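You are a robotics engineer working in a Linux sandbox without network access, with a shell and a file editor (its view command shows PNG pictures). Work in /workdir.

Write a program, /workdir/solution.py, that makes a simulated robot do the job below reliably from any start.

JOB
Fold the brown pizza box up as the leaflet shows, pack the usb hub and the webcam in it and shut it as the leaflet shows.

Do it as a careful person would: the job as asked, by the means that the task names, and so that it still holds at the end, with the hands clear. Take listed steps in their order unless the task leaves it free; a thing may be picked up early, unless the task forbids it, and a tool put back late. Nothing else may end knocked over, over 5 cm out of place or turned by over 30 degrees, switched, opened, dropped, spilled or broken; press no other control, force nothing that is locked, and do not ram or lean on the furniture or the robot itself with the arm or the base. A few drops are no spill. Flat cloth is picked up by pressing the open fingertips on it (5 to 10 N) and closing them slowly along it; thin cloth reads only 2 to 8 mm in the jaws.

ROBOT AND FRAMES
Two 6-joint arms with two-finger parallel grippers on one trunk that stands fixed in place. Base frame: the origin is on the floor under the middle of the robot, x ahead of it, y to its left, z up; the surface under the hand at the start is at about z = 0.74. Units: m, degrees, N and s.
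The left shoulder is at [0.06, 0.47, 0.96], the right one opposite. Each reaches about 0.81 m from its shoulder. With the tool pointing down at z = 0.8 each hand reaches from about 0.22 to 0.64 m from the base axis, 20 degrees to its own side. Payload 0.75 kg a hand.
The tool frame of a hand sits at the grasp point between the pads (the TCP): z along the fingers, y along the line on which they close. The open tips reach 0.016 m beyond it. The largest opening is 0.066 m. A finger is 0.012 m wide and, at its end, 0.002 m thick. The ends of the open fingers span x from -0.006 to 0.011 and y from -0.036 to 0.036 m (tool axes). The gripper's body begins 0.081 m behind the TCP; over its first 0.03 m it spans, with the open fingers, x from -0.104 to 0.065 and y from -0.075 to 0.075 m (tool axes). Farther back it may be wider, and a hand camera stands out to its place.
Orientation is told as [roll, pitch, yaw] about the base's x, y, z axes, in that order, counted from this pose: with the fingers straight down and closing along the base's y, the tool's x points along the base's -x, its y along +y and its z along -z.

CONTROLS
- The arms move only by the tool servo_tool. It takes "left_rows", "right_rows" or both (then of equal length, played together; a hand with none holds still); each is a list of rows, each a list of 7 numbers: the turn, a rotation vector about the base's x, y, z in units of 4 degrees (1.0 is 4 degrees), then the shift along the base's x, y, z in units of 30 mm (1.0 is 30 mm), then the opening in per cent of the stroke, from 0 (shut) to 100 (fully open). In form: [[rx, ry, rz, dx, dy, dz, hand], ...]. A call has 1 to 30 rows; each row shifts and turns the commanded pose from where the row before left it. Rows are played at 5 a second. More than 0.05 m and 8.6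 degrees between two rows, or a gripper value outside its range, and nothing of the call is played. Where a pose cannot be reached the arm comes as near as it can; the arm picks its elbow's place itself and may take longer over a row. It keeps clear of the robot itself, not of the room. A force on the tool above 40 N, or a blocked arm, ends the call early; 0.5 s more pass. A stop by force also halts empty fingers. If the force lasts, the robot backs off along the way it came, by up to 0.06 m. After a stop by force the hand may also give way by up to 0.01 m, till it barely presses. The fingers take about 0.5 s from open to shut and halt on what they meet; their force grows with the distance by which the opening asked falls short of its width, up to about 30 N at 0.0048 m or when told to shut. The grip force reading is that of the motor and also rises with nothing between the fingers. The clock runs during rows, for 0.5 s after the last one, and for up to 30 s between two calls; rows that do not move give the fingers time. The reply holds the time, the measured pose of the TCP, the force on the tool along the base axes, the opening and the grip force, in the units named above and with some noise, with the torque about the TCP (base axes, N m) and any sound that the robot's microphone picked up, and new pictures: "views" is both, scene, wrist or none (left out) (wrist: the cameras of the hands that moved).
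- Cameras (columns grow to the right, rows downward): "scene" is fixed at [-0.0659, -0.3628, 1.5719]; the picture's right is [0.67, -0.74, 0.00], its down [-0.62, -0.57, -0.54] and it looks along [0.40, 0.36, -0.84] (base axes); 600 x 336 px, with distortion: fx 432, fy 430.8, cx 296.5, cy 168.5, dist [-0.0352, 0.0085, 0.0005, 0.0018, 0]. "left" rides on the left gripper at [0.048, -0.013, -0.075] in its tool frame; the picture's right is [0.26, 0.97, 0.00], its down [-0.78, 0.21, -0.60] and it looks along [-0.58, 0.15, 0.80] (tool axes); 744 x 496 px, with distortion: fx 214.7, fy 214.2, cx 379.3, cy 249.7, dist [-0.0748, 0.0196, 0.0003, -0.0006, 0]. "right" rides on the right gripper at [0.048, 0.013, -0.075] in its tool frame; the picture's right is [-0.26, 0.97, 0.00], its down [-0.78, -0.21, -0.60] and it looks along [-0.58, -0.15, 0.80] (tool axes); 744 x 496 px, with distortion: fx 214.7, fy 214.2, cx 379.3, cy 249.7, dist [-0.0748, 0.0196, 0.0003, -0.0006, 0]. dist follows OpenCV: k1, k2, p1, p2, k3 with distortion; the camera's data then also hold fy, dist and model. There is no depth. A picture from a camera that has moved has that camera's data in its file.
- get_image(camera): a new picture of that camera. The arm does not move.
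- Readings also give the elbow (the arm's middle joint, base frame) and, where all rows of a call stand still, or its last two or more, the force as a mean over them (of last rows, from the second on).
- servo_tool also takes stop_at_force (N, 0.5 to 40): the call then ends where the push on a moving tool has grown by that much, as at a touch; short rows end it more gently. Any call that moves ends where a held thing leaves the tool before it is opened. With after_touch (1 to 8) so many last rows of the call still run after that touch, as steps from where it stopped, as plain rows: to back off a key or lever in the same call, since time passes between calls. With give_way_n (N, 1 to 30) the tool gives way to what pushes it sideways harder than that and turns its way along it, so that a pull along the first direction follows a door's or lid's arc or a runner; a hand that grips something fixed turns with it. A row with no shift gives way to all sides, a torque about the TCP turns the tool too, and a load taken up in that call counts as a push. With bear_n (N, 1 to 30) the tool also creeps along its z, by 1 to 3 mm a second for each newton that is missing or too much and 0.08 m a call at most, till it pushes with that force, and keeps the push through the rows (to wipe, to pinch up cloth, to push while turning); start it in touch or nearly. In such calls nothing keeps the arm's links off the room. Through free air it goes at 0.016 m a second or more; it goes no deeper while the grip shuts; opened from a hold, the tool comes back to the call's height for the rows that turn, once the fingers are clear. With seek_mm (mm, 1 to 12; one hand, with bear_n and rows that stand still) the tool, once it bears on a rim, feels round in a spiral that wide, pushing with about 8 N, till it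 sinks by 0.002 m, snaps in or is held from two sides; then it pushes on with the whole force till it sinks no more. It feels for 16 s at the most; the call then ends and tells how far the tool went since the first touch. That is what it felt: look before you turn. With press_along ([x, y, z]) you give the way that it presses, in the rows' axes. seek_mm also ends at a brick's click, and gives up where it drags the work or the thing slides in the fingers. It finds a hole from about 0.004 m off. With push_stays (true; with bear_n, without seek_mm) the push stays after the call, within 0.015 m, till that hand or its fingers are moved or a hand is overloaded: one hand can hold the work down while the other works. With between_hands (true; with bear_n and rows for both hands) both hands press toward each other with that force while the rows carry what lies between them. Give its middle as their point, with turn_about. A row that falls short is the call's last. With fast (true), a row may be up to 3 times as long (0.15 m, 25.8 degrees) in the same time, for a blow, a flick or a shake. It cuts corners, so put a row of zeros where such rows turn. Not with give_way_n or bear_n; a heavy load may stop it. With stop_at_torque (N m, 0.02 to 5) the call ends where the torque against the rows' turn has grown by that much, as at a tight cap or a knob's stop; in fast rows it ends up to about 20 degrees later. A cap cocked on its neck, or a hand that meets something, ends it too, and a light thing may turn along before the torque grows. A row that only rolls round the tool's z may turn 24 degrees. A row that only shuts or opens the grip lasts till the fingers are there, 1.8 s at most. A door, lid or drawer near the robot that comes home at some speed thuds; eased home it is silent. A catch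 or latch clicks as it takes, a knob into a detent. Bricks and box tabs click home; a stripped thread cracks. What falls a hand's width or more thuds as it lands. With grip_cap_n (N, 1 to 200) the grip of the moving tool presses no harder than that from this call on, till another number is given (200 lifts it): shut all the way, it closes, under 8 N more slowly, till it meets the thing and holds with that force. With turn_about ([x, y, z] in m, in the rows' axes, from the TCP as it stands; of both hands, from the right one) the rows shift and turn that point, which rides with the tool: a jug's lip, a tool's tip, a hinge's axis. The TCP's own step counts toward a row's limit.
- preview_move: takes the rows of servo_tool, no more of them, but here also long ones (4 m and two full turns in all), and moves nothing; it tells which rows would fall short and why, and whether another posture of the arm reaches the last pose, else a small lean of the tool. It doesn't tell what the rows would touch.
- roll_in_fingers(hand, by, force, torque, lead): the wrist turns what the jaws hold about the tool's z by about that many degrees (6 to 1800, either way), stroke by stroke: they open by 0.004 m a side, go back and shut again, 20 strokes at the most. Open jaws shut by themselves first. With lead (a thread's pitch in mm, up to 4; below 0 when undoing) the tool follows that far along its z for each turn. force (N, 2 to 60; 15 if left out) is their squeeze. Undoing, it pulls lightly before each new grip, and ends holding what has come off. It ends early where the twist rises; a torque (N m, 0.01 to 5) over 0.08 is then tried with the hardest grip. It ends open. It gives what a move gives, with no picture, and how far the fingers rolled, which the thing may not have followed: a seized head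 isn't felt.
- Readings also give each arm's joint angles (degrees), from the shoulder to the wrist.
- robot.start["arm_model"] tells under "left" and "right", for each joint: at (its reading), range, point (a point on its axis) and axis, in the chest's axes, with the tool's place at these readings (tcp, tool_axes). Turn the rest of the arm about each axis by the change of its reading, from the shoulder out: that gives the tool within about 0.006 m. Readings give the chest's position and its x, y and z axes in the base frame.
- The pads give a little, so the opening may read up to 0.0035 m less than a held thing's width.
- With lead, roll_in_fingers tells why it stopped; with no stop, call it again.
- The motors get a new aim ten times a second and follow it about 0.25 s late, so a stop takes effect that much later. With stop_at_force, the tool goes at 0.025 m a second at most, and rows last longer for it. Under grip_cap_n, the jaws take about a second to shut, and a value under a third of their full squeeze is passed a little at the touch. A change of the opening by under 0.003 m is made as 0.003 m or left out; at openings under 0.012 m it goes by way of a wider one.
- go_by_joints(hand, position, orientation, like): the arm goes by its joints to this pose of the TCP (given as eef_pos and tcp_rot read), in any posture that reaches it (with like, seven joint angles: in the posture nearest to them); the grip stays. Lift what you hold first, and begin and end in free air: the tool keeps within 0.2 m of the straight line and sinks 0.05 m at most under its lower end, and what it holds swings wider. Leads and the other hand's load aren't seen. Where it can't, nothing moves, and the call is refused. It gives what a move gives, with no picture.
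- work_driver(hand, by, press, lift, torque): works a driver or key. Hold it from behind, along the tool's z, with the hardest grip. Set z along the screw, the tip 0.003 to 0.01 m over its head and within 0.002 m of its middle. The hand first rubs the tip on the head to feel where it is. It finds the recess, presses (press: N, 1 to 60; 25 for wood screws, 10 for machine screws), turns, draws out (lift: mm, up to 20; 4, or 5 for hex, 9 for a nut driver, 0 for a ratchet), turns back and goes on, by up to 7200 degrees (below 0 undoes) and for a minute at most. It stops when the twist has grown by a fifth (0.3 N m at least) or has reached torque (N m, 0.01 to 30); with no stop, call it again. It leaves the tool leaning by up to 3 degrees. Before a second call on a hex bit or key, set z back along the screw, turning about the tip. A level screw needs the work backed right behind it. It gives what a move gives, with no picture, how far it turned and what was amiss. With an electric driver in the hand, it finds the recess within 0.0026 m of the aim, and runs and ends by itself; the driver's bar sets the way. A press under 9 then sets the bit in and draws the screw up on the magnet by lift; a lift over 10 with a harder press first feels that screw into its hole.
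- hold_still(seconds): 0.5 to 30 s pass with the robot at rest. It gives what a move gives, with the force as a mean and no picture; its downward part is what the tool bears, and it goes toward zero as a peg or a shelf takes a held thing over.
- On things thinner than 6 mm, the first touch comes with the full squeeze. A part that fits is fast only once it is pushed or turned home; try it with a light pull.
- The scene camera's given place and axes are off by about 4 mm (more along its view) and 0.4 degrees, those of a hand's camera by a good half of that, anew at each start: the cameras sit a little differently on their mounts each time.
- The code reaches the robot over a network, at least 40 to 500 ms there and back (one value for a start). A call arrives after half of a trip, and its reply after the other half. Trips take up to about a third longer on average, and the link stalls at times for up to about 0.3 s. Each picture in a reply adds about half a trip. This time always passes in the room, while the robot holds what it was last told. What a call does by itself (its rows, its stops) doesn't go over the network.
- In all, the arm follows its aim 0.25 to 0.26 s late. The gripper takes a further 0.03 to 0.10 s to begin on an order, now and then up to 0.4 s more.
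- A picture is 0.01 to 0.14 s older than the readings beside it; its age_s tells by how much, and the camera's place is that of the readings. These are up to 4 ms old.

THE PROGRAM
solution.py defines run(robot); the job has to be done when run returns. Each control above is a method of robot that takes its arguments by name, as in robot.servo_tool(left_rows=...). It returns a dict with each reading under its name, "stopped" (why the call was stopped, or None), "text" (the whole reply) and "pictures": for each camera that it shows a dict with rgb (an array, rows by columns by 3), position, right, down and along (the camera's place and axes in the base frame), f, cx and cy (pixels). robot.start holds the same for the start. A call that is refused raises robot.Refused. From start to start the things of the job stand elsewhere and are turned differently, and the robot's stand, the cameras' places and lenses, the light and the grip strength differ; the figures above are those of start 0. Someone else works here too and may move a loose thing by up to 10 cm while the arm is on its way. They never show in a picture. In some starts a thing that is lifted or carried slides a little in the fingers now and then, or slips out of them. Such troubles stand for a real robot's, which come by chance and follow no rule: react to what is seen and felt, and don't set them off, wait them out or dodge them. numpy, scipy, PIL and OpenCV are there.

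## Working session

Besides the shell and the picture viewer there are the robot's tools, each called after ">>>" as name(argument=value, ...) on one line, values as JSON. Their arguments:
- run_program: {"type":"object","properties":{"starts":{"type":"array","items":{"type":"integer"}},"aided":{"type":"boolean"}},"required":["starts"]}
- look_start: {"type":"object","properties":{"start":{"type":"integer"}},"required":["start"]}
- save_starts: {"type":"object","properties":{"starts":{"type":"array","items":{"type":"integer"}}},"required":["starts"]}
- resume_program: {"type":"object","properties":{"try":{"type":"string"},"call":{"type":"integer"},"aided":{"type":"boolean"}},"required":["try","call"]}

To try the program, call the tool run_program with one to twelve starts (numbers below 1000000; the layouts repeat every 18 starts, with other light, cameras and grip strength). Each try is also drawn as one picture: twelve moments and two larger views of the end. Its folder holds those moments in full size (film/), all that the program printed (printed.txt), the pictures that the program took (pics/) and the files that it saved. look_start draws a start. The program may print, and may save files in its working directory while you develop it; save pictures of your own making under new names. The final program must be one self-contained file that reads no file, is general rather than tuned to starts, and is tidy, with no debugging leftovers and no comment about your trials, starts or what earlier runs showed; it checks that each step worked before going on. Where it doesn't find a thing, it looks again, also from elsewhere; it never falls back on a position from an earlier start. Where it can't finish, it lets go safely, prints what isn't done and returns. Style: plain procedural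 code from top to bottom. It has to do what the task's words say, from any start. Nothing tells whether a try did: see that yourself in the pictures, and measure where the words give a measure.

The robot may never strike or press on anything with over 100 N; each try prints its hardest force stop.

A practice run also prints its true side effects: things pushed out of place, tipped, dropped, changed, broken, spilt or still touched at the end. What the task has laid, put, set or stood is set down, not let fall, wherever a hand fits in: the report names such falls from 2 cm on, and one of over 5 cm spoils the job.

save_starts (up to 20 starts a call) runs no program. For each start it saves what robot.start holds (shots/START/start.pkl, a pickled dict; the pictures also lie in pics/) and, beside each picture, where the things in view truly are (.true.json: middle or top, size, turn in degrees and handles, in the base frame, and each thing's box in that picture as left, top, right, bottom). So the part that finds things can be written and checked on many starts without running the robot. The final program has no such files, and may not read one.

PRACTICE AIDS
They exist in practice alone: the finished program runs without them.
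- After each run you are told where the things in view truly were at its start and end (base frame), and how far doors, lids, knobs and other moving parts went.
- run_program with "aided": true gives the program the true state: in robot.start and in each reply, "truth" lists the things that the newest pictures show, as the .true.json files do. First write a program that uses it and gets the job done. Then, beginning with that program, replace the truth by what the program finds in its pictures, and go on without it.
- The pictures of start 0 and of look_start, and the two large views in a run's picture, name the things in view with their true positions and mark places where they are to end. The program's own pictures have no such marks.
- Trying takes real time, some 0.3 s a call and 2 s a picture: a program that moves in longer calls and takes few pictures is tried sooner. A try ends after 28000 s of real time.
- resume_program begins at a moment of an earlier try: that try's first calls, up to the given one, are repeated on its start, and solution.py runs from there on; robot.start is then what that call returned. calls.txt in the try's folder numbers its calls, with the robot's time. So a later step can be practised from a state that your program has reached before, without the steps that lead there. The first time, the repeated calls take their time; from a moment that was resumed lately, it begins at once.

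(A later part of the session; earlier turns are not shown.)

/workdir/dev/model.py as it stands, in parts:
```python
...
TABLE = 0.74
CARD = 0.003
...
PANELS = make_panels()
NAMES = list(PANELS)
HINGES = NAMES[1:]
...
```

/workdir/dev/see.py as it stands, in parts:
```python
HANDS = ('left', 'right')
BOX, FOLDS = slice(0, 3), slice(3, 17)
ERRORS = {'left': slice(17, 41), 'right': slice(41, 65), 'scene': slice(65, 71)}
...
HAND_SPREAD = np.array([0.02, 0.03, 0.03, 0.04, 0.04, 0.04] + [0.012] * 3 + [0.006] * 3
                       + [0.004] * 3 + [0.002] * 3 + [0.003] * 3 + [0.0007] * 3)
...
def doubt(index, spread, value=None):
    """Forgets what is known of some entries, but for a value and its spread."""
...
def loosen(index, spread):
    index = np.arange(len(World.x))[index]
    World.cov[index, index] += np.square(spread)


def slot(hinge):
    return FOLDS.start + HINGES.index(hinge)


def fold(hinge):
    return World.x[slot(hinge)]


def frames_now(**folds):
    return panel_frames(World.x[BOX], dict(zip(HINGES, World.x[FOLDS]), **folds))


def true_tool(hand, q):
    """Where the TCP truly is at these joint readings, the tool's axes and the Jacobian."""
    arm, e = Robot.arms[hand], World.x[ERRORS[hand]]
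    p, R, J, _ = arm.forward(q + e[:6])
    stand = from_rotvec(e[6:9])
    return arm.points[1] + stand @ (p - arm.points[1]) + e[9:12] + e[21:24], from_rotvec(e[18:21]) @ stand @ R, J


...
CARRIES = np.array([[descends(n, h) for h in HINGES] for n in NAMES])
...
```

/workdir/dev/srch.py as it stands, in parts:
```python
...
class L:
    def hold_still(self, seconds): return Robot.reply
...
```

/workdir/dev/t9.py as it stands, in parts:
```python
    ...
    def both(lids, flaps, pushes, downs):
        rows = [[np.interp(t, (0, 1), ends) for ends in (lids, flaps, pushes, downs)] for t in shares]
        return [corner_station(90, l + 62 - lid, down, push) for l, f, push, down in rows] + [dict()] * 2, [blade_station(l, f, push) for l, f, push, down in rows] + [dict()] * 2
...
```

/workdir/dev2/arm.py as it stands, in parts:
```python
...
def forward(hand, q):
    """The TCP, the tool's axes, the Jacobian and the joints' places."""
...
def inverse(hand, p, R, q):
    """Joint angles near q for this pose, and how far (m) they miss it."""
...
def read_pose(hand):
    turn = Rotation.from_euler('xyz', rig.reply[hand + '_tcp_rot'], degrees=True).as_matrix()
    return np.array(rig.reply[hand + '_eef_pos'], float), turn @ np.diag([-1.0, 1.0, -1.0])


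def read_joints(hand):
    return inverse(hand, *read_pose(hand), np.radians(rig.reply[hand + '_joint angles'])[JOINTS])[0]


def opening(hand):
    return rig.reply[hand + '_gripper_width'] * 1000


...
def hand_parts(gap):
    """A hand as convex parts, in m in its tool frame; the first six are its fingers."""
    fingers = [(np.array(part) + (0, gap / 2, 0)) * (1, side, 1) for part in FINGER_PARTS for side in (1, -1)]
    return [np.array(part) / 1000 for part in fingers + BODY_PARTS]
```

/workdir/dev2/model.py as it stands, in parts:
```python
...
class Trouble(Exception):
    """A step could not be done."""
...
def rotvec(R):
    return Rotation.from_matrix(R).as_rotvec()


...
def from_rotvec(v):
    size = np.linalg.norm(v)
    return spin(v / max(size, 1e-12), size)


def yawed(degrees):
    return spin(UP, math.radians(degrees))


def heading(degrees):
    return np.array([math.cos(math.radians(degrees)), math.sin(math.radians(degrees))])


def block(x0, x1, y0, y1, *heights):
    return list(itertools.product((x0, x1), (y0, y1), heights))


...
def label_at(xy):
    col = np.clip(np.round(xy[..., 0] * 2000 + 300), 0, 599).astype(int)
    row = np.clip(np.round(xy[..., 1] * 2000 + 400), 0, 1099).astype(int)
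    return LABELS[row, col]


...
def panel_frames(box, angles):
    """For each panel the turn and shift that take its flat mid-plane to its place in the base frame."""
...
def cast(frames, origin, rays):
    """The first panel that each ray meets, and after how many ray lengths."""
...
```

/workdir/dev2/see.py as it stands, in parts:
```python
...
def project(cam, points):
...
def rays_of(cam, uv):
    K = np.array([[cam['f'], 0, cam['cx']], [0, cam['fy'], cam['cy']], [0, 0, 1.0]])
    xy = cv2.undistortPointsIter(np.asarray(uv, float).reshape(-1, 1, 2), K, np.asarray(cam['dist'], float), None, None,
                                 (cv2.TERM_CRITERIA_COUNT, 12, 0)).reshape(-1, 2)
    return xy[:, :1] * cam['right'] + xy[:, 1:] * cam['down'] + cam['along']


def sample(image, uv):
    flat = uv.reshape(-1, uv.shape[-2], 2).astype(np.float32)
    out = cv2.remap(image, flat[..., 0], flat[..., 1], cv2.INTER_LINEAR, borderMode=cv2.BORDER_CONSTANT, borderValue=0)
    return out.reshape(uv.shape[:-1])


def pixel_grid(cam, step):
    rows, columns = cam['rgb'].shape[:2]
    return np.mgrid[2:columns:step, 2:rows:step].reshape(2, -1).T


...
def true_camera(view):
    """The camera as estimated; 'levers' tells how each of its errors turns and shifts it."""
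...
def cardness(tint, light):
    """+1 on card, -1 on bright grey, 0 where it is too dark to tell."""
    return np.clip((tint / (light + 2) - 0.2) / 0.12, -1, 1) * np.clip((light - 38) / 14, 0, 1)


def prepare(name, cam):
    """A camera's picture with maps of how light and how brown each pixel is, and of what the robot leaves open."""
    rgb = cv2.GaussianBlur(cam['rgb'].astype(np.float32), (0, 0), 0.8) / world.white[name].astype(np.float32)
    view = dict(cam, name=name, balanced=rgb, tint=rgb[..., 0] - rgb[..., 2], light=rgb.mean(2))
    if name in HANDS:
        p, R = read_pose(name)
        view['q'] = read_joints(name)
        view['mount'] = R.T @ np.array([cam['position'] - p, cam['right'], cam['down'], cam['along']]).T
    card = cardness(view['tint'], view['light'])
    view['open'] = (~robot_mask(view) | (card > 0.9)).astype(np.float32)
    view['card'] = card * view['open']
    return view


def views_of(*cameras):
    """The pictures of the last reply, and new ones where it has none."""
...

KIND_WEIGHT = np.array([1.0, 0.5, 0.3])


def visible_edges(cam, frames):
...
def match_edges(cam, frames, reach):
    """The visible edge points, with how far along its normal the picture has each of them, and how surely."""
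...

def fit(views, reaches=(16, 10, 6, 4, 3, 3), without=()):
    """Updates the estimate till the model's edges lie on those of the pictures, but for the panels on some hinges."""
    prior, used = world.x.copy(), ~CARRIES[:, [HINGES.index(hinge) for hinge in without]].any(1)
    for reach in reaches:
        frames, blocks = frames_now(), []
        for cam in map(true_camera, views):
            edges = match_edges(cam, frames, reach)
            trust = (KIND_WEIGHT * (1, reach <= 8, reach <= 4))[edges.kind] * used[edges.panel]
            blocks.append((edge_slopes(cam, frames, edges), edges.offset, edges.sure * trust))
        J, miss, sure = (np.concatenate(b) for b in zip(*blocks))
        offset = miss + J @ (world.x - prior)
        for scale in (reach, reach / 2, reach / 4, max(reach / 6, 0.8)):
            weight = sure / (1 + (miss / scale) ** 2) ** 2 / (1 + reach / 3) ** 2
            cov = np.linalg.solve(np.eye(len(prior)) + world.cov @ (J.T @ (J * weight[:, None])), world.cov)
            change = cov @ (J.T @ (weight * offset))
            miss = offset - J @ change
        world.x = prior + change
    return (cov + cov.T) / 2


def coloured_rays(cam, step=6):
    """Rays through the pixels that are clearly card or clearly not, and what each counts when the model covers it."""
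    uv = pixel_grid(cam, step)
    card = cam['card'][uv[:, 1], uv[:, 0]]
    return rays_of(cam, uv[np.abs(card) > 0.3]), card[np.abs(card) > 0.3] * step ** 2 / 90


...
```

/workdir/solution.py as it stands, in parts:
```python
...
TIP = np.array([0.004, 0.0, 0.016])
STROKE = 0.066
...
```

```bash
cd /workdir/dev2; python3 - <<'E'
s=open('see.py').read()
a=s.index('def coloured_rays')
s=s[:a]+'''def coloured_rays(cam, step=8):
    """Rays through the pixels that are clearly card or clearly not, and what each counts when the model covers it."""
    uv = pixel_grid(cam, step)
    card = cam['card'][uv[:, 1], uv[:, 0]]
    return rays_of(cam, uv[np.abs(card) > 0.3]), card[np.abs(card) > 0.3] * step ** 2 / 90


def scan(views, expected):
    """Tries these folds together and one by one, from flat to beyond what is expected, and keeps what the pictures show."""
    cams = [true_camera(view) for view in views]
    rays = [coloured_rays(cam) for cam in cams]
    hoped = np.array(list(expected.values()), float)

    def score(angles):
        frames = frames_now(**dict(zip(expected, angles)))
        if np.min(frames[1][EDGE_PANEL, 2] + np.einsum('ni,ni->n', frames[0][EDGE_PANEL, 2, :2], EDGE_PLACE)) < TABLE - 0.004:
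            return -np.inf
        total = -np.sum(np.minimum(((angles - hoped) / 6) ** 2, 6 + np.abs(angles - hoped) / 15))
        for cam, (ray, worth) in zip(cams, rays):
            edges = match_edges(cam, frames, 4)
            total += worth @ (cast(frames, cam['position'], ray)[0] >= 0)
            total += KIND_WEIGHT[edges.kind] @ (edges.sure * (1 - np.abs(edges.offset) / 8) - 0.3)
        return total
    best = max([hoped * t for t in (np.arange(1.2, -0.01, -0.05) if len(hoped) > 1 else [1])], key=score)
    for unit, hinge in zip(np.eye(len(hoped)), expected):
        lowest = -75 if 'ear' in hinge and expected[hinge] < 20 else -9
        best = max([best + unit * (a - best @ unit) for a in np.arange(expected[hinge] + 18, lowest, -3)], key=score)
    doubt([slot(hinge) for hinge in expected], 3, best)


def table_map(view, image, height=TABLE, step=0.004):
    """An image laid onto a level plane; rows run along x from 0, columns along y from -0.5."""
    x, y = np.mgrid[0:0.8:step, -0.5:0.7:step]
    return sample(image, project(true_camera(view), np.stack([x, y, np.full_like(x, height)], -1)))


def find_box(views, yaws):
    """Slides and turns the box's outline over the brown on the table; gives the share that fits, and x, y and yaw."""
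    step, half, found = 0.004, 95, []
    maps = [cv2.copyMakeBorder(table_map(view, view['card']), half, half, half, half, cv2.BORDER_CONSTANT, value=0) for view in views]
    for yaw in yaws:
        frames, score = panel_frames((*world.x[:2], yaw), dict(zip(HINGES, world.x[FOLDS]))), 0
        for view, seen in zip(views, maps):
            eye, inside = true_camera(view)['position'], np.zeros((2 * half + 1, 2 * half + 1), np.float32)
            for name, R, p in zip(NAMES, *frames):
                corners = p + np.array(PANELS[name][3]) / 1000 @ R[:, :2].T - eye
                shadow = eye + corners * (eye[2] - TABLE) / np.maximum(-corners[:, 2:], 0.02)
                cv2.fillPoly(inside, [np.round((shadow[:, 1::-1] - world.x[1::-1]) / step + half).astype(np.int32)], 1)
            shape = 2 * inside - cv2.dilate(inside, np.ones((9, 9)))
            score = score + cv2.matchTemplate(seen, shape, cv2.TM_CCORR) / np.abs(shape).sum()
        i, j = np.unravel_index(score.argmax(), score.shape)
        found.append((score[i, j], (i * step, j * step - 0.5, yaw)))
    return max(found)


def agreement(views):
    """The share of the model's outline that the pictures bear out, and how many of its points they show."""
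    edges = [match_edges(true_camera(view), frames_now(), 3) for view in views]
    agrees = np.concatenate([(e.sure * (np.abs(e.offset) < 2.5))[e.kind == 0] for e in edges])
    return agrees.sum() / max(len(agrees), 1), len(agrees)


def estimate(views, moved=None, searched=False, **expected):
    """Updates the estimate from pictures, given where the box and some folds are expected."""
    loosen(BOX, (0.002, 0.002, 1))
    loosen(FOLDS, np.where(np.abs(world.x[FOLDS]) > 2, 1.0, 0.1))
    if moved is not None:
        doubt(BOX, (0.008, 0.008, 4), moved)
    for view in views:
        if view['name'] in HANDS:
            doubt(np.arange(18, 24) + ERRORS[view['name']].start, HAND_SPREAD[18:], 0)
    world.x[[slot(hinge) for hinge in expected]] = list(expected.values())
    prior, guess = world.x.copy(), None
    if searched:
        guess = prior.copy()
        guess[BOX] = find_box(views, prior[2] + np.arange(-45, 46, 3))[1]
    if expected:
        fit(views, (16, 10, 6, 4), guess, without=expected)
        scan(views, expected)
        prior[[slot(hinge) for hinge in expected]] = [fold(hinge) for hinge in expected]
        guess, world.x = world.x, prior
    world.cov = fit(views, (10, 6, 4, 3, 3) if expected else (16, 10, 6, 4, 3, 3), guess)
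    return agreement(views)


def look(*cameras, moved=None, **expected):
    """Measures the box, and searches for it where it is not at its place. Gives the views."""
    views, before = views_of(*cameras), (world.x.copy(), world.cov.copy())
    share, count = estimate(views, moved, **expected)
    if share > LOST or count < 25:
        return views
    views = views_of(*{*cameras, 'scene'})
    world.x, world.cov = before[0].copy(), before[1].copy()
    stayed = estimate(views, moved, **expected)[0], world.x, world.cov
    world.x, world.cov = before
    doubt(BOX, (0.1, 0.1, 30), moved)
    if estimate(views, searched=True, **expected)[0] < stayed[0] + 0.1:
        world.x, world.cov = stayed[1:]
    return views
'''
s=s.replace('''def fit(views, reaches=(16, 10, 6, 4, 3, 3), without=()):
    """Updates the estimate till the model's edges lie on those of the pictures, but for the panels on some hinges."""
    prior, used = world.x.copy(), ~CARRIES[:, [HINGES.index(hinge) for hinge in without]].any(1)
''','''def fit(views, reaches, guess=None, without=()):
    """Moves the estimate till the model's edges, but for those on some hinges, lie on the pictures'. Gives its covariance."""
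    prior, used = world.x.copy(), ~CARRIES[:, [HINGES.index(hinge) for hinge in without]].any(1)
    world.x = world.x if guess is None else guess
''')
s=s.replace("KIND_WEIGHT = np.array([1.0, 0.5, 0.3])\n","KIND_WEIGHT = np.array([1.0, 0.5, 0.3])\nLOST = 0.4\n")
s=s.replace("/ world.white[name].astype(np.float32)","* (190 / world.white[name]).astype(np.float32)").replace("np.clip((light - 38) / 14, 0, 1)","np.clip((light - 30) / 14, 0, 1)")
open('see.py','w').write(s)
E
cat > move.py <<'E'


# ---------------------------------------------------------------- moving the hands

FRICTION = np.radians([0.15, 0.72, 0.32, 0.18, 0.25, 0.18])
STIFFNESS = np.array([50.0, 230.0, 200.0, 40.0, 150.0, 30.0])
DRAG = 9.0
NO_FORCE = np.zeros(3)
PARK = {'left': ((0.30, 0.46, 0.97), (0.4, -1, 0)), 'right': ((0.32, -0.25, 0.95), (0.4, 1, 0))}


def resync(hand):
    """Begins anew from where a hand is."""
    rig.command[hand], rig.aim[hand] = read_pose(hand), read_joints(hand)
    rig.way[hand], rig.force[hand] = np.zeros(6), NO_FORCE


def tip_at(hand, q):
    """The point between the fingertips' ends and the tool's axes, as they truly are at these joint readings."""
    p, R, _ = true_tool(hand, q)
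    return p + R @ TIP, R


def tip_now(hand):
    return tip_at(hand, read_joints(hand))


def aimed_tip(hand):
    return tip_at(hand, rig.aim[hand])


def fingertip(hand, side):
    """Where the fingertip on this side of a hand is."""
    tip, R = tip_now(hand)
    return tip + R[:, 1] * np.sign(R[:, 1] @ side) * opening(hand) / 2000


def joints_for(hand, tip, R, q):
    """Joint readings near q that truly put the fingertips at this pose, and how far (m) they miss it."""
    shoulder, e = rig.arms[hand].points[1], world.x[ERRORS[hand]]
    stand = from_rotvec(e[6:9])
    p = shoulder + stand.T @ (tip - R @ TIP - shoulder - e[9:12] - e[21:24])
    q, miss = inverse(hand, p, stand.T @ from_rotvec(-e[18:21]) @ R, q + e[:6])
    return q - e[:6], miss


def posture_for(hand, tip, R):
    """Joint readings for a pose with the elbow up and the wrist bent the usual way, or None."""
    arm, wrist = rig.arms[hand], tip - 0.216 * R[:, 2]
    q = np.array([math.atan2(*(wrist - arm.points[1])[1::-1]) * arm.axes[0, 2], 0.4, 1.7, 0.0, 0.0, 0.0])
    for _ in range(8):
        _, _, J, points = forward(hand, q)
        levers = np.cross(J[3:, :3].T, points[4] - points[:3]).T
        q[:3] += np.clip(np.linalg.lstsq(levers, wrist - points[4], rcond=None)[0], -0.4, 0.4)
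    _, straight, J, _ = forward(hand, q)
    sense = np.sign(straight.T @ J[3:, 3:])
    q[3:] = Rotation.from_matrix(straight.T @ R).as_euler('ZYZ') * (sense[2, 0], sense[1, 1], sense[2, 2])
    q, miss = joints_for(hand, tip, R, np.clip(q, *arm.limits.T))
    return q if miss < 0.001 and q[4] > math.radians(12) else None


def commands_along(hand, path):
    """Poses to command for a list of (joints, force on the work, opening); each joint is led by its friction and its load."""
    poses = []
    for q, force, grip in path:
        rig.way[hand] = np.clip(rig.way[hand] + (q - rig.aim[hand]) / np.radians(0.15), -1, 1)
        load = forward(hand, q)[2][:3].T @ force / STIFFNESS
        poses.append((*forward(hand, q + rig.way[hand] * FRICTION - rig.bias[hand] + load)[:2], grip))
        rig.aim[hand], rig.force[hand], rig.grip[hand] = q, force, grip
    return poses


def row_to(hand, p, R, grip):
    """The row that takes the commanded pose toward this one, as far as one row may."""
    shift, swing = p - rig.command[hand][0], rotvec(R @ rig.command[hand][1].T)
    share = 1 / max(1, np.linalg.norm(shift) / 0.048, np.linalg.norm(swing) / 0.147)
    rig.command[hand] = rig.command[hand][0] + share * shift, from_rotvec(share * swing) @ rig.command[hand][1]
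    return [float(v) for v in (*np.degrees(share * swing) / 4, *share * shift / 0.03, np.clip(100 * grip / STROKE, 0, 100))]


def play(paths, see=False, **options):
    """Plays a path for one hand or for both. It goes on where something has only left the jaws; any other stop is trouble."""
    total = max(len(path) for path in paths.values())
    poses = {hand: commands_along(hand, path + path[-1:] * (total - len(path))) for hand, path in paths.items()}
    done = 0
    while done < total:
        count = math.ceil((total - done) / math.ceil((total - done) / 30))
        rows = {hand + '_rows': [row_to(hand, *target) for target in poses[hand][done:done + count]] for hand in paths}
        try:
            rig.reply = rig.robot.servo_tool(**rows, views='wrist' if see and done + count == total else 'none', **options)
            stop = rig.reply['stopped'] or ('out of reach' if 'out of reach' in rig.reply['text'] else '')
        except rig.robot.Refused as refusal:
            stop = 'refused, %s' % refusal
        if 'left the tool' in stop:
            for hand in paths:
                rig.command[hand] = read_pose(hand)
            row = re.search(r'row (\d+)', stop)
            count = max(1, min(int(row[1]) - 1 if row else count, total - done - 1))
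        elif stop:
            for hand in paths:
                resync(hand)
            raise Trouble('a move was cut short: ' + stop)
        done += count


def line(hand, stations, speed):
    """A path through stations, which are dicts with any of these keys.

    tip, axes: the pose; back, shift: an offset from it along the fingers or in the base frame; force: the push on the work;
    grip: the opening in mm; rows, speed: how long the stretch takes at least; swing: straight in the joints, not in space."""
    q, force, grip = rig.aim[hand], rig.force[hand], rig.grip[hand]
    (tip, R), path = aimed_tip(hand), []
    for station in stations:
        to_R = station.get('axes', R)
        to_tip = np.array(station.get('tip', tip), float) - station.get('back', 0) * to_R[:, 2] + station.get('shift', 0)
        to_force, grip = np.array(station.get('force', force), float), station.get('grip', grip)
        swing, too_far = rotvec(to_R @ R.T), Trouble('the %s hand cannot reach %s' % (hand, np.round(to_tip, 3)))
        if station.get('swing'):
            goal = posture_for(hand, to_tip, to_R)
            if goal is None:
                raise too_far
            count = math.ceil(max(np.linalg.norm(to_tip - tip) / 0.03, np.linalg.norm(swing) / 0.11, np.abs(goal - q).max() / 0.13, 1))
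            path += [(q + (goal - q) * k / count, to_force, grip) for k in range(1, count + 1)]
            q = goal
        else:
            length = max(np.linalg.norm(to_tip - tip), 0.2 * np.linalg.norm(swing))
            count = max(station.get('rows', 1), math.ceil(length / station.get('speed', speed) * 5))
            for t in np.arange(1, count + 1) / count:
                q, miss = joints_for(hand, tip + t * (to_tip - tip), from_rotvec(t * swing) @ R, q)
                if miss > 0.002 or q[4] < math.radians(8):
                    raise too_far
                path.append((q, force + t * (to_force - force), grip))
        tip, R, force = to_tip, to_R, to_force
    return path


def go(hand, stations, speed=0.06, **options):
    """A move that ends in touch with the work."""
    play({hand: line(hand, stations, speed)}, **options)


def go_free(hand, stations, speed=0.1, **options):
    """A move that ends in free air; what the joints then lack of their aim is taken into the next commands."""
    go(hand, stations, speed, **options)
    rig.bias[hand] = rig.bias[hand] + read_joints(hand) - rig.aim[hand]
    rig.aim[hand], rig.holds[hand] = read_joints(hand), None


def go_both(left, right, **options):
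    """Moves both hands together, a row for each station."""
    play({'left': line('left', left, 1), 'right': line('right', right, 1)}, **options)


def wait(seconds):
    rig.reply = rig.robot.hold_still(seconds=seconds)


def withdraw(hand, back=0.08):
    go_free(hand, [dict(force=NO_FORCE, rows=2), dict(back=0.015, speed=0.05), dict(back=back - 0.015)], 0.12)


def approach(hand, station, grip, back=0.07, **options):
    """Swings a hand to a place on the line of this station's fingers, short of it."""
    if rig.holds[hand]:
        withdraw(hand)
    go_free(hand, [dict(station, swing=True, back=back, grip=grip, force=NO_FORCE)], **options)


def axes_of(pointing, mount):
    """Tool axes with the fingers along pointing; the hand's mount lies toward mount, and its camera looks that way."""
    z = np.asarray(pointing, float) / np.linalg.norm(pointing)
    y = np.cross(mount, z)
    y /= np.linalg.norm(y)
    return np.array([np.cross(y, z), y, z]).T


def hover(hand, tip, mount, **options):
    approach(hand, dict(tip=tip, axes=axes_of(-UP, mount)), STROKE, back=0, **options)


def park(hand):
    hover(hand, *PARK[hand])


def box_way(x, y, z=0):
    """A direction in the box's frame, in the base frame."""
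    return yawed(world.x[2]) @ (x, y, z)


def at(x, y, z):
    """A place in the box's frame, in the base frame."""
    return np.array([*world.x[:2], TABLE]) + box_way(x, y, z) / 1000


def pose(x, y, z, lean, mount, finger=None, gap=STROKE, **more):
    """A station in the box's frame, with degrees of lean toward X and Y, and the side of the hand's mount.

    With finger, the place is that of the fingertip on that side, at an opening of gap mm."""
    R = axes_of(-box_way(*np.tan(np.radians(lean)), 1), box_way(*mount))
    tip = at(x, y, z)
    if finger is not None:
        tip = tip - np.sign(R[:, 1] @ box_way(*finger)) * R[:, 1] * gap / 2000
        more.setdefault('grip', gap)
    if 'force' in more:
        more['force'] = box_way(*more['force'])
    return dict(tip=tip, axes=R, **more)


def aim_at(hand, station, grip, back, cameras=()):
    """Brings a hand before a station, given as a function of the estimate, till a look finds the box still there."""
    for _ in range(4):
        aimed = station()
        approach(hand, aimed, grip, back, see=True)
        look(hand, *cameras)
        if np.linalg.norm(station()['tip'] - aimed['tip']) < 0.015:
            return
    raise Trouble('the box does not stay in its place')


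def press_for(hand, force):
    """The downward push to command so that a hand which has just come down on something bears on it with this force."""
    return float(np.clip(0.75 * (force + DRAG - rig.reply[hand + '_contact_force'][2]), -8, 8) - rig.force[hand][2])
E
cat > items.py <<'E'


# ---------------------------------------------------------------- the things to pack

# Length, width and height in m, and the X of each one's place in the box.
ITEMS = {'usb hub': ((0.090, 0.034, 0.017), 27), 'webcam': ((0.074, 0.030, 0.019), -27)}
LOOKOUTS = [(0.40, -0.12, 0.97), (0.32, -0.15, 0.97), (0.49, -0.17, 0.97), (0.38, -0.28, 1.0), (0.33, -0.02, 0.97)]
PLATFORM = (0.177, 0.835)


def item_maps(view, name):
    """How much each pixel looks like this item (+1) or not (-1), and how much like bare table or card."""
    red, green, blue = np.moveaxis(view['balanced'], -1, 0)
    light, level = view['light'], np.percentile(view['light'], 92)
    teal = (np.minimum(green, blue) - red) / (light + 15)
    colour = (view['balanced'].max(2) - view['balanced'].min(2)) / (light + 25)
    bare = np.maximum(np.clip((light / level - 0.45) / 0.1, 0, 1) * (colour < 0.15), view['card'] > 0.5)
    if name == 'usb hub':
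        like = np.minimum((teal - 0.17) / 0.1, (blue / (green + 1) - 0.75) / 0.1)
    else:
        like = np.minimum((0.5 - light / level) / 0.1, (0.2 - np.maximum(teal, view['tint'] / (light + 8))) / 0.07)
    like = cv2.morphologyEx(np.clip(like, -1, 1).astype(np.float32), cv2.MORPH_CLOSE, np.ones((5, 5)))
    return like * view['open'], bare.astype(np.float32) * view['open']


def footprint(name, spot, margin=0.0):
    """Points that cover an item at this x, y and yaw."""
    length, width, _ = ITEMS[name][0]
    grid = np.array(np.meshgrid(np.linspace(-1, 1, 11) * (length / 2 + margin), np.linspace(-1, 1, 5) * (width / 2 + margin)))
    return grid.reshape(2, -1).T @ yawed(spot[2])[:2, :2].T + spot[:2]


def in_box_frame(points):
    return (points - world.x[:2]) @ yawed(world.x[2])[:2, :2] * 1000


def floor_under(spot):
    return TABLE + CARD * (np.abs(in_box_frame(np.array(spot[:2]))).max() < 80)


def outline_item(view, like, name, spot):
    """Refines an item's x, y and yaw till its outline holds the most of what looks like it."""
    cam, (length, width, height) = true_camera(view), ITEMS[name][0]
    corners = np.array(block(-length / 2, length / 2, -width / 2, width / 2, 0.001, height - 0.001))

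    def misfit(change):
        uv = project(cam, corners @ yawed(spot[2] + change[2]).T + (*(spot[:2] + change[:2] / 1000), floor_under(spot)))
        mask = np.zeros(like.shape, np.uint8)
        cv2.fillConvexPoly(mask, cv2.convexHull(np.round(uv * 16).astype(np.int32)), 255, cv2.LINE_AA, 4)
        return -float(np.vdot(mask, like))
    best = minimize(misfit, np.zeros(3), method='Nelder-Mead', options=dict(initial_simplex=np.r_[np.zeros((1, 3)), 4 * np.eye(3)], maxfev=90))
    return spot + best.x * (0.001, 0.001, 1)


def spot_item(view, name):
    """Where a picture shows an item on the table or in the box, as x, y and yaw, or None."""
    step, (length, width, height) = 0.002, ITEMS[name][0]
    like, bare = item_maps(view, name)
    flat_like, flat_bare = (table_map(view, image, TABLE + 0.7 * height, step) for image in (like, bare))
    grid, found = np.moveaxis(np.mgrid[-36:37, -36:37], 0, -1) * step, []
    for yaw in range(0, 180, 10):
        beyond = np.max(np.abs(grid @ yawed(yaw)[:2, :2]) - (length / 2, width / 2), -1)
        inside, around = (beyond < -0.002).astype(np.float32), ((beyond > 0.007) & (beyond < 0.015)).astype(np.float32)
        score = np.minimum(0.5 + 0.5 * cv2.filter2D(flat_like, -1, inside / inside.sum()), cv2.filter2D(flat_bare, -1, around / around.sum()) + 0.2)
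        score += 0.1 * cv2.filter2D(flat_like, -1, inside / inside.sum() - around / around.sum())
        i, j = np.unravel_index(score.argmax(), score.shape)
        found.append((score[i, j], (i * step, j * step - 0.5, yaw)))
    score, spot = max(found)
    return outline_item(view, like, name, np.array(spot)) if score > ITEM_SCORE else None


ITEM_SCORE = 0.85


def find_item(name):
    """Looks for an item with the right hand's camera from one place after another, and with the scene camera."""
    for lookout in LOOKOUTS:
        hover('right', lookout, (1, 0, 0), see=True)
        for camera in ('right', 'scene'):
            spot = spot_item(views_of(camera)[0], name)
            if spot is not None:
                world.items[name] = spot
                return
    raise Trouble('the %s is not to be seen' % name)


def clears_platform(tip, R):
    points = tip + (np.concatenate(hand_parts(STROKE)) - TIP) @ R.T
    return np.max(points[:, ::2] - PLATFORM, axis=1).min() > 0.012


def grasp_at(spot, hold):
    """The station for an item at a spot; hold is the hand's lean along it and across it, and a turn by 0 or 180 degrees."""
    lean, slant, flip = hold
    R = yawed(spot[2] + flip) @ axes_of((*np.tan(np.radians([lean, slant])), -1), (1, 0, 0))
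    return dict(tip=np.array([*spot[:2], floor_under(spot) + 0.004 + 0.016 * abs(math.tan(math.radians(slant)))]), axes=R)


def can_grasp(spot, hold):
    station = grasp_at(spot, hold)
    postures = [posture_for('right', station['tip'] + lift * UP, station['axes']) for lift in (0, 0.08)]
    return clears_platform(station['tip'], station['axes']) and all(q is not None and q[2] > 0.45 and abs(q[5]) < 2.9 for q in postures)


def choose_hold(spot, goal):
    """The most upright hold that works for taking an item and for setting it down, with the mount away from the shoulder if it can be."""
    outward = heading(spot[2]) @ (spot[:2] - rig.arms['right'].points[1, :2]) > 0
    for slant, lean, flip in itertools.product((0, 7, -7, 14, -14, 20, -20), (10, 22), (0, 180) if outward else (180, 0)):
        if can_grasp(spot, (lean, slant, flip)) and can_grasp(goal, (lean, slant, 0)):
            return lean, slant, flip
    raise Trouble('an item lies out of reach')


def pick(name, goal):
    """Takes an item with the right hand, looking again on the way down. Gives the hold, or None if it missed."""
    width, steady = ITEMS[name][0][1] * 1000, 0
    for _ in range(8):
        spot = world.items[name]
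        hold = choose_hold(spot, goal)
        station = grasp_at(spot, hold)
        go_free('right', [dict(shift=UP * max(0, TABLE + 0.085 - aimed_tip('right')[0][2]))] * (steady == 0)
                + [dict(station, shift=UP * (0.035 if steady else 0.085), swing=True, grip=width + 24)], see=True)
        seen = spot_item(views_of('right')[0], name)
        if seen is None:
            go_free('right', [dict(shift=0.05 * UP)])
            find_item(name)
        else:
            world.items[name] = seen
        steady = (steady + 1) * (seen is not None and np.linalg.norm(seen[:2] - spot[:2]) < (0.006 if steady else 0.02))
        if steady == 2:
            station = grasp_at(seen, hold)
            go('right', [dict(station, shift=0.022 * UP), station, dict(rows=1)], 0.05)
            go('right', [dict(grip=0), dict(rows=3)], grip_cap_n=15)
            return hold if 12 < opening('right') < width + 5 else None
    raise Trouble('the %s does not stay in its place' % name)


def let_go():
    go_free('right', [dict(grip=max(opening('right') + 12, 30), rows=3), dict(shift=0.03 * UP, speed=0.06), dict(shift=0.055 * UP)],
            grip_cap_n=200, see=True)


def bring(name, goal, there):
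    """Carries an item to a spot and sets it down, till a look shows that it is there; goal is a function of the estimate."""
    for _ in range(5):
        if there(world.items[name]):
            return
        hold = pick(name, goal())
        if hold is not None:
            station = grasp_at(goal(), (*hold[:2], 0))
            height = 0.07 if floor_under(goal()) > TABLE else 0.035
            go_free('right', [dict(shift=0.015 * UP, speed=0.05), dict(shift=(height - 0.015) * UP), dict(station, shift=height * UP, swing=True)], see=True)
            if opening('right') > 12:
                look('right')
                go_free('right', [dict(grasp_at(goal(), (*hold[:2], 0)), shift=0.022 * UP)], 0.08)
            if opening('right') > 12:
                go('right', [grasp_at(goal(), (*hold[:2], 0)), dict(rows=1)], 0.04)
        let_go()
        seen = spot_item(look('right')[0], name)
        if seen is None:
            find_item(name)
        else:
            world.items[name] = seen
    if not there(world.items[name]):
        raise Trouble('the %s could not be moved' % name)


def in_the_way(name, spot):
    """Whether an item lies where the blank will be slid, or where the right hand works before it."""
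    points = footprint(name, spot, 0.012)
    for x, y, yaw in [*np.linspace(world.x[BOX], SPOTS['side+'], 6), SPOTS['side-'], SPOTS['front']]:
        local = (points - (x, y)) @ yawed(yaw)[:2, :2]
        if np.any(label_at(local) >= 0):
            return True
    return bool(np.any((np.abs(local[:, 0] - 0.01) < 0.03) & (local[:, 1] > -0.23)))


def free_spot(name):
    """The roomiest spot near by on the bare table where an item is not in the way."""
    bare = 0
    for lookout in LOOKOUTS[:3]:
        hover('right', lookout, (1, 0, 0), see=True)
        view = views_of('right')[0]
        bare = np.maximum(bare, table_map(view, item_maps(view, name)[1] * (view['card'] < 0.5)))
    bare = cv2.medianBlur((bare > 0.5).astype(np.uint8), 3)

    def cells(points):
        return np.round((points + (0, 0.5)) / 0.004).astype(np.int32)
    cv2.fillConvexPoly(bare, cv2.convexHull(cells(footprint(name, world.items[name], 0.016))[:, ::-1].copy()), 1)
    room = cv2.distanceTransform(bare, cv2.DIST_L2, 5) * 0.004
    spots = [np.array([x, y, 0]) for x in np.arange(0.28, 0.53, 0.01) for y in np.arange(-0.27, -0.11, 0.01)]
    choices = [(min(room[tuple(cells(footprint(name, s)).T)].min(), 0.035) + 0.05 * s[1], k) for k, s in enumerate(spots)
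               if not in_the_way(name, s + (0, 0.008, 0))]
    if not choices or max(choices)[0] < 0:
        raise Trouble('there is no room for the %s' % name)
    return spots[max(choices)[1]]


def make_room():
    for name in ITEMS:
        find_item(name)
    for name in sorted(ITEMS, key=lambda name: world.items[name][1]):
        if in_the_way(name, world.items[name]):
            goal = free_spot(name)
            bring(name, lambda: goal, lambda spot: not in_the_way(name, spot))


def packed(name, spot):
    """Whether an item lies in the box, clear of the wings, the flap and the other item's place."""
    x, y = in_box_frame(footprint(name, spot)).T
    x = x * np.sign(ITEMS[name][1])
    return x.min() > -2 and x.max() < 66 and y.min() > -63 and y.max() < 70


def pack():
    park('left')
    for name, (_, x) in ITEMS.items():
        find_item(name)
        bring(name, lambda: np.array([*at(x, -3, 0)[:2], world.x[2] + 90]), lambda spot: packed(name, spot))
E
```

```text
(no output)
```

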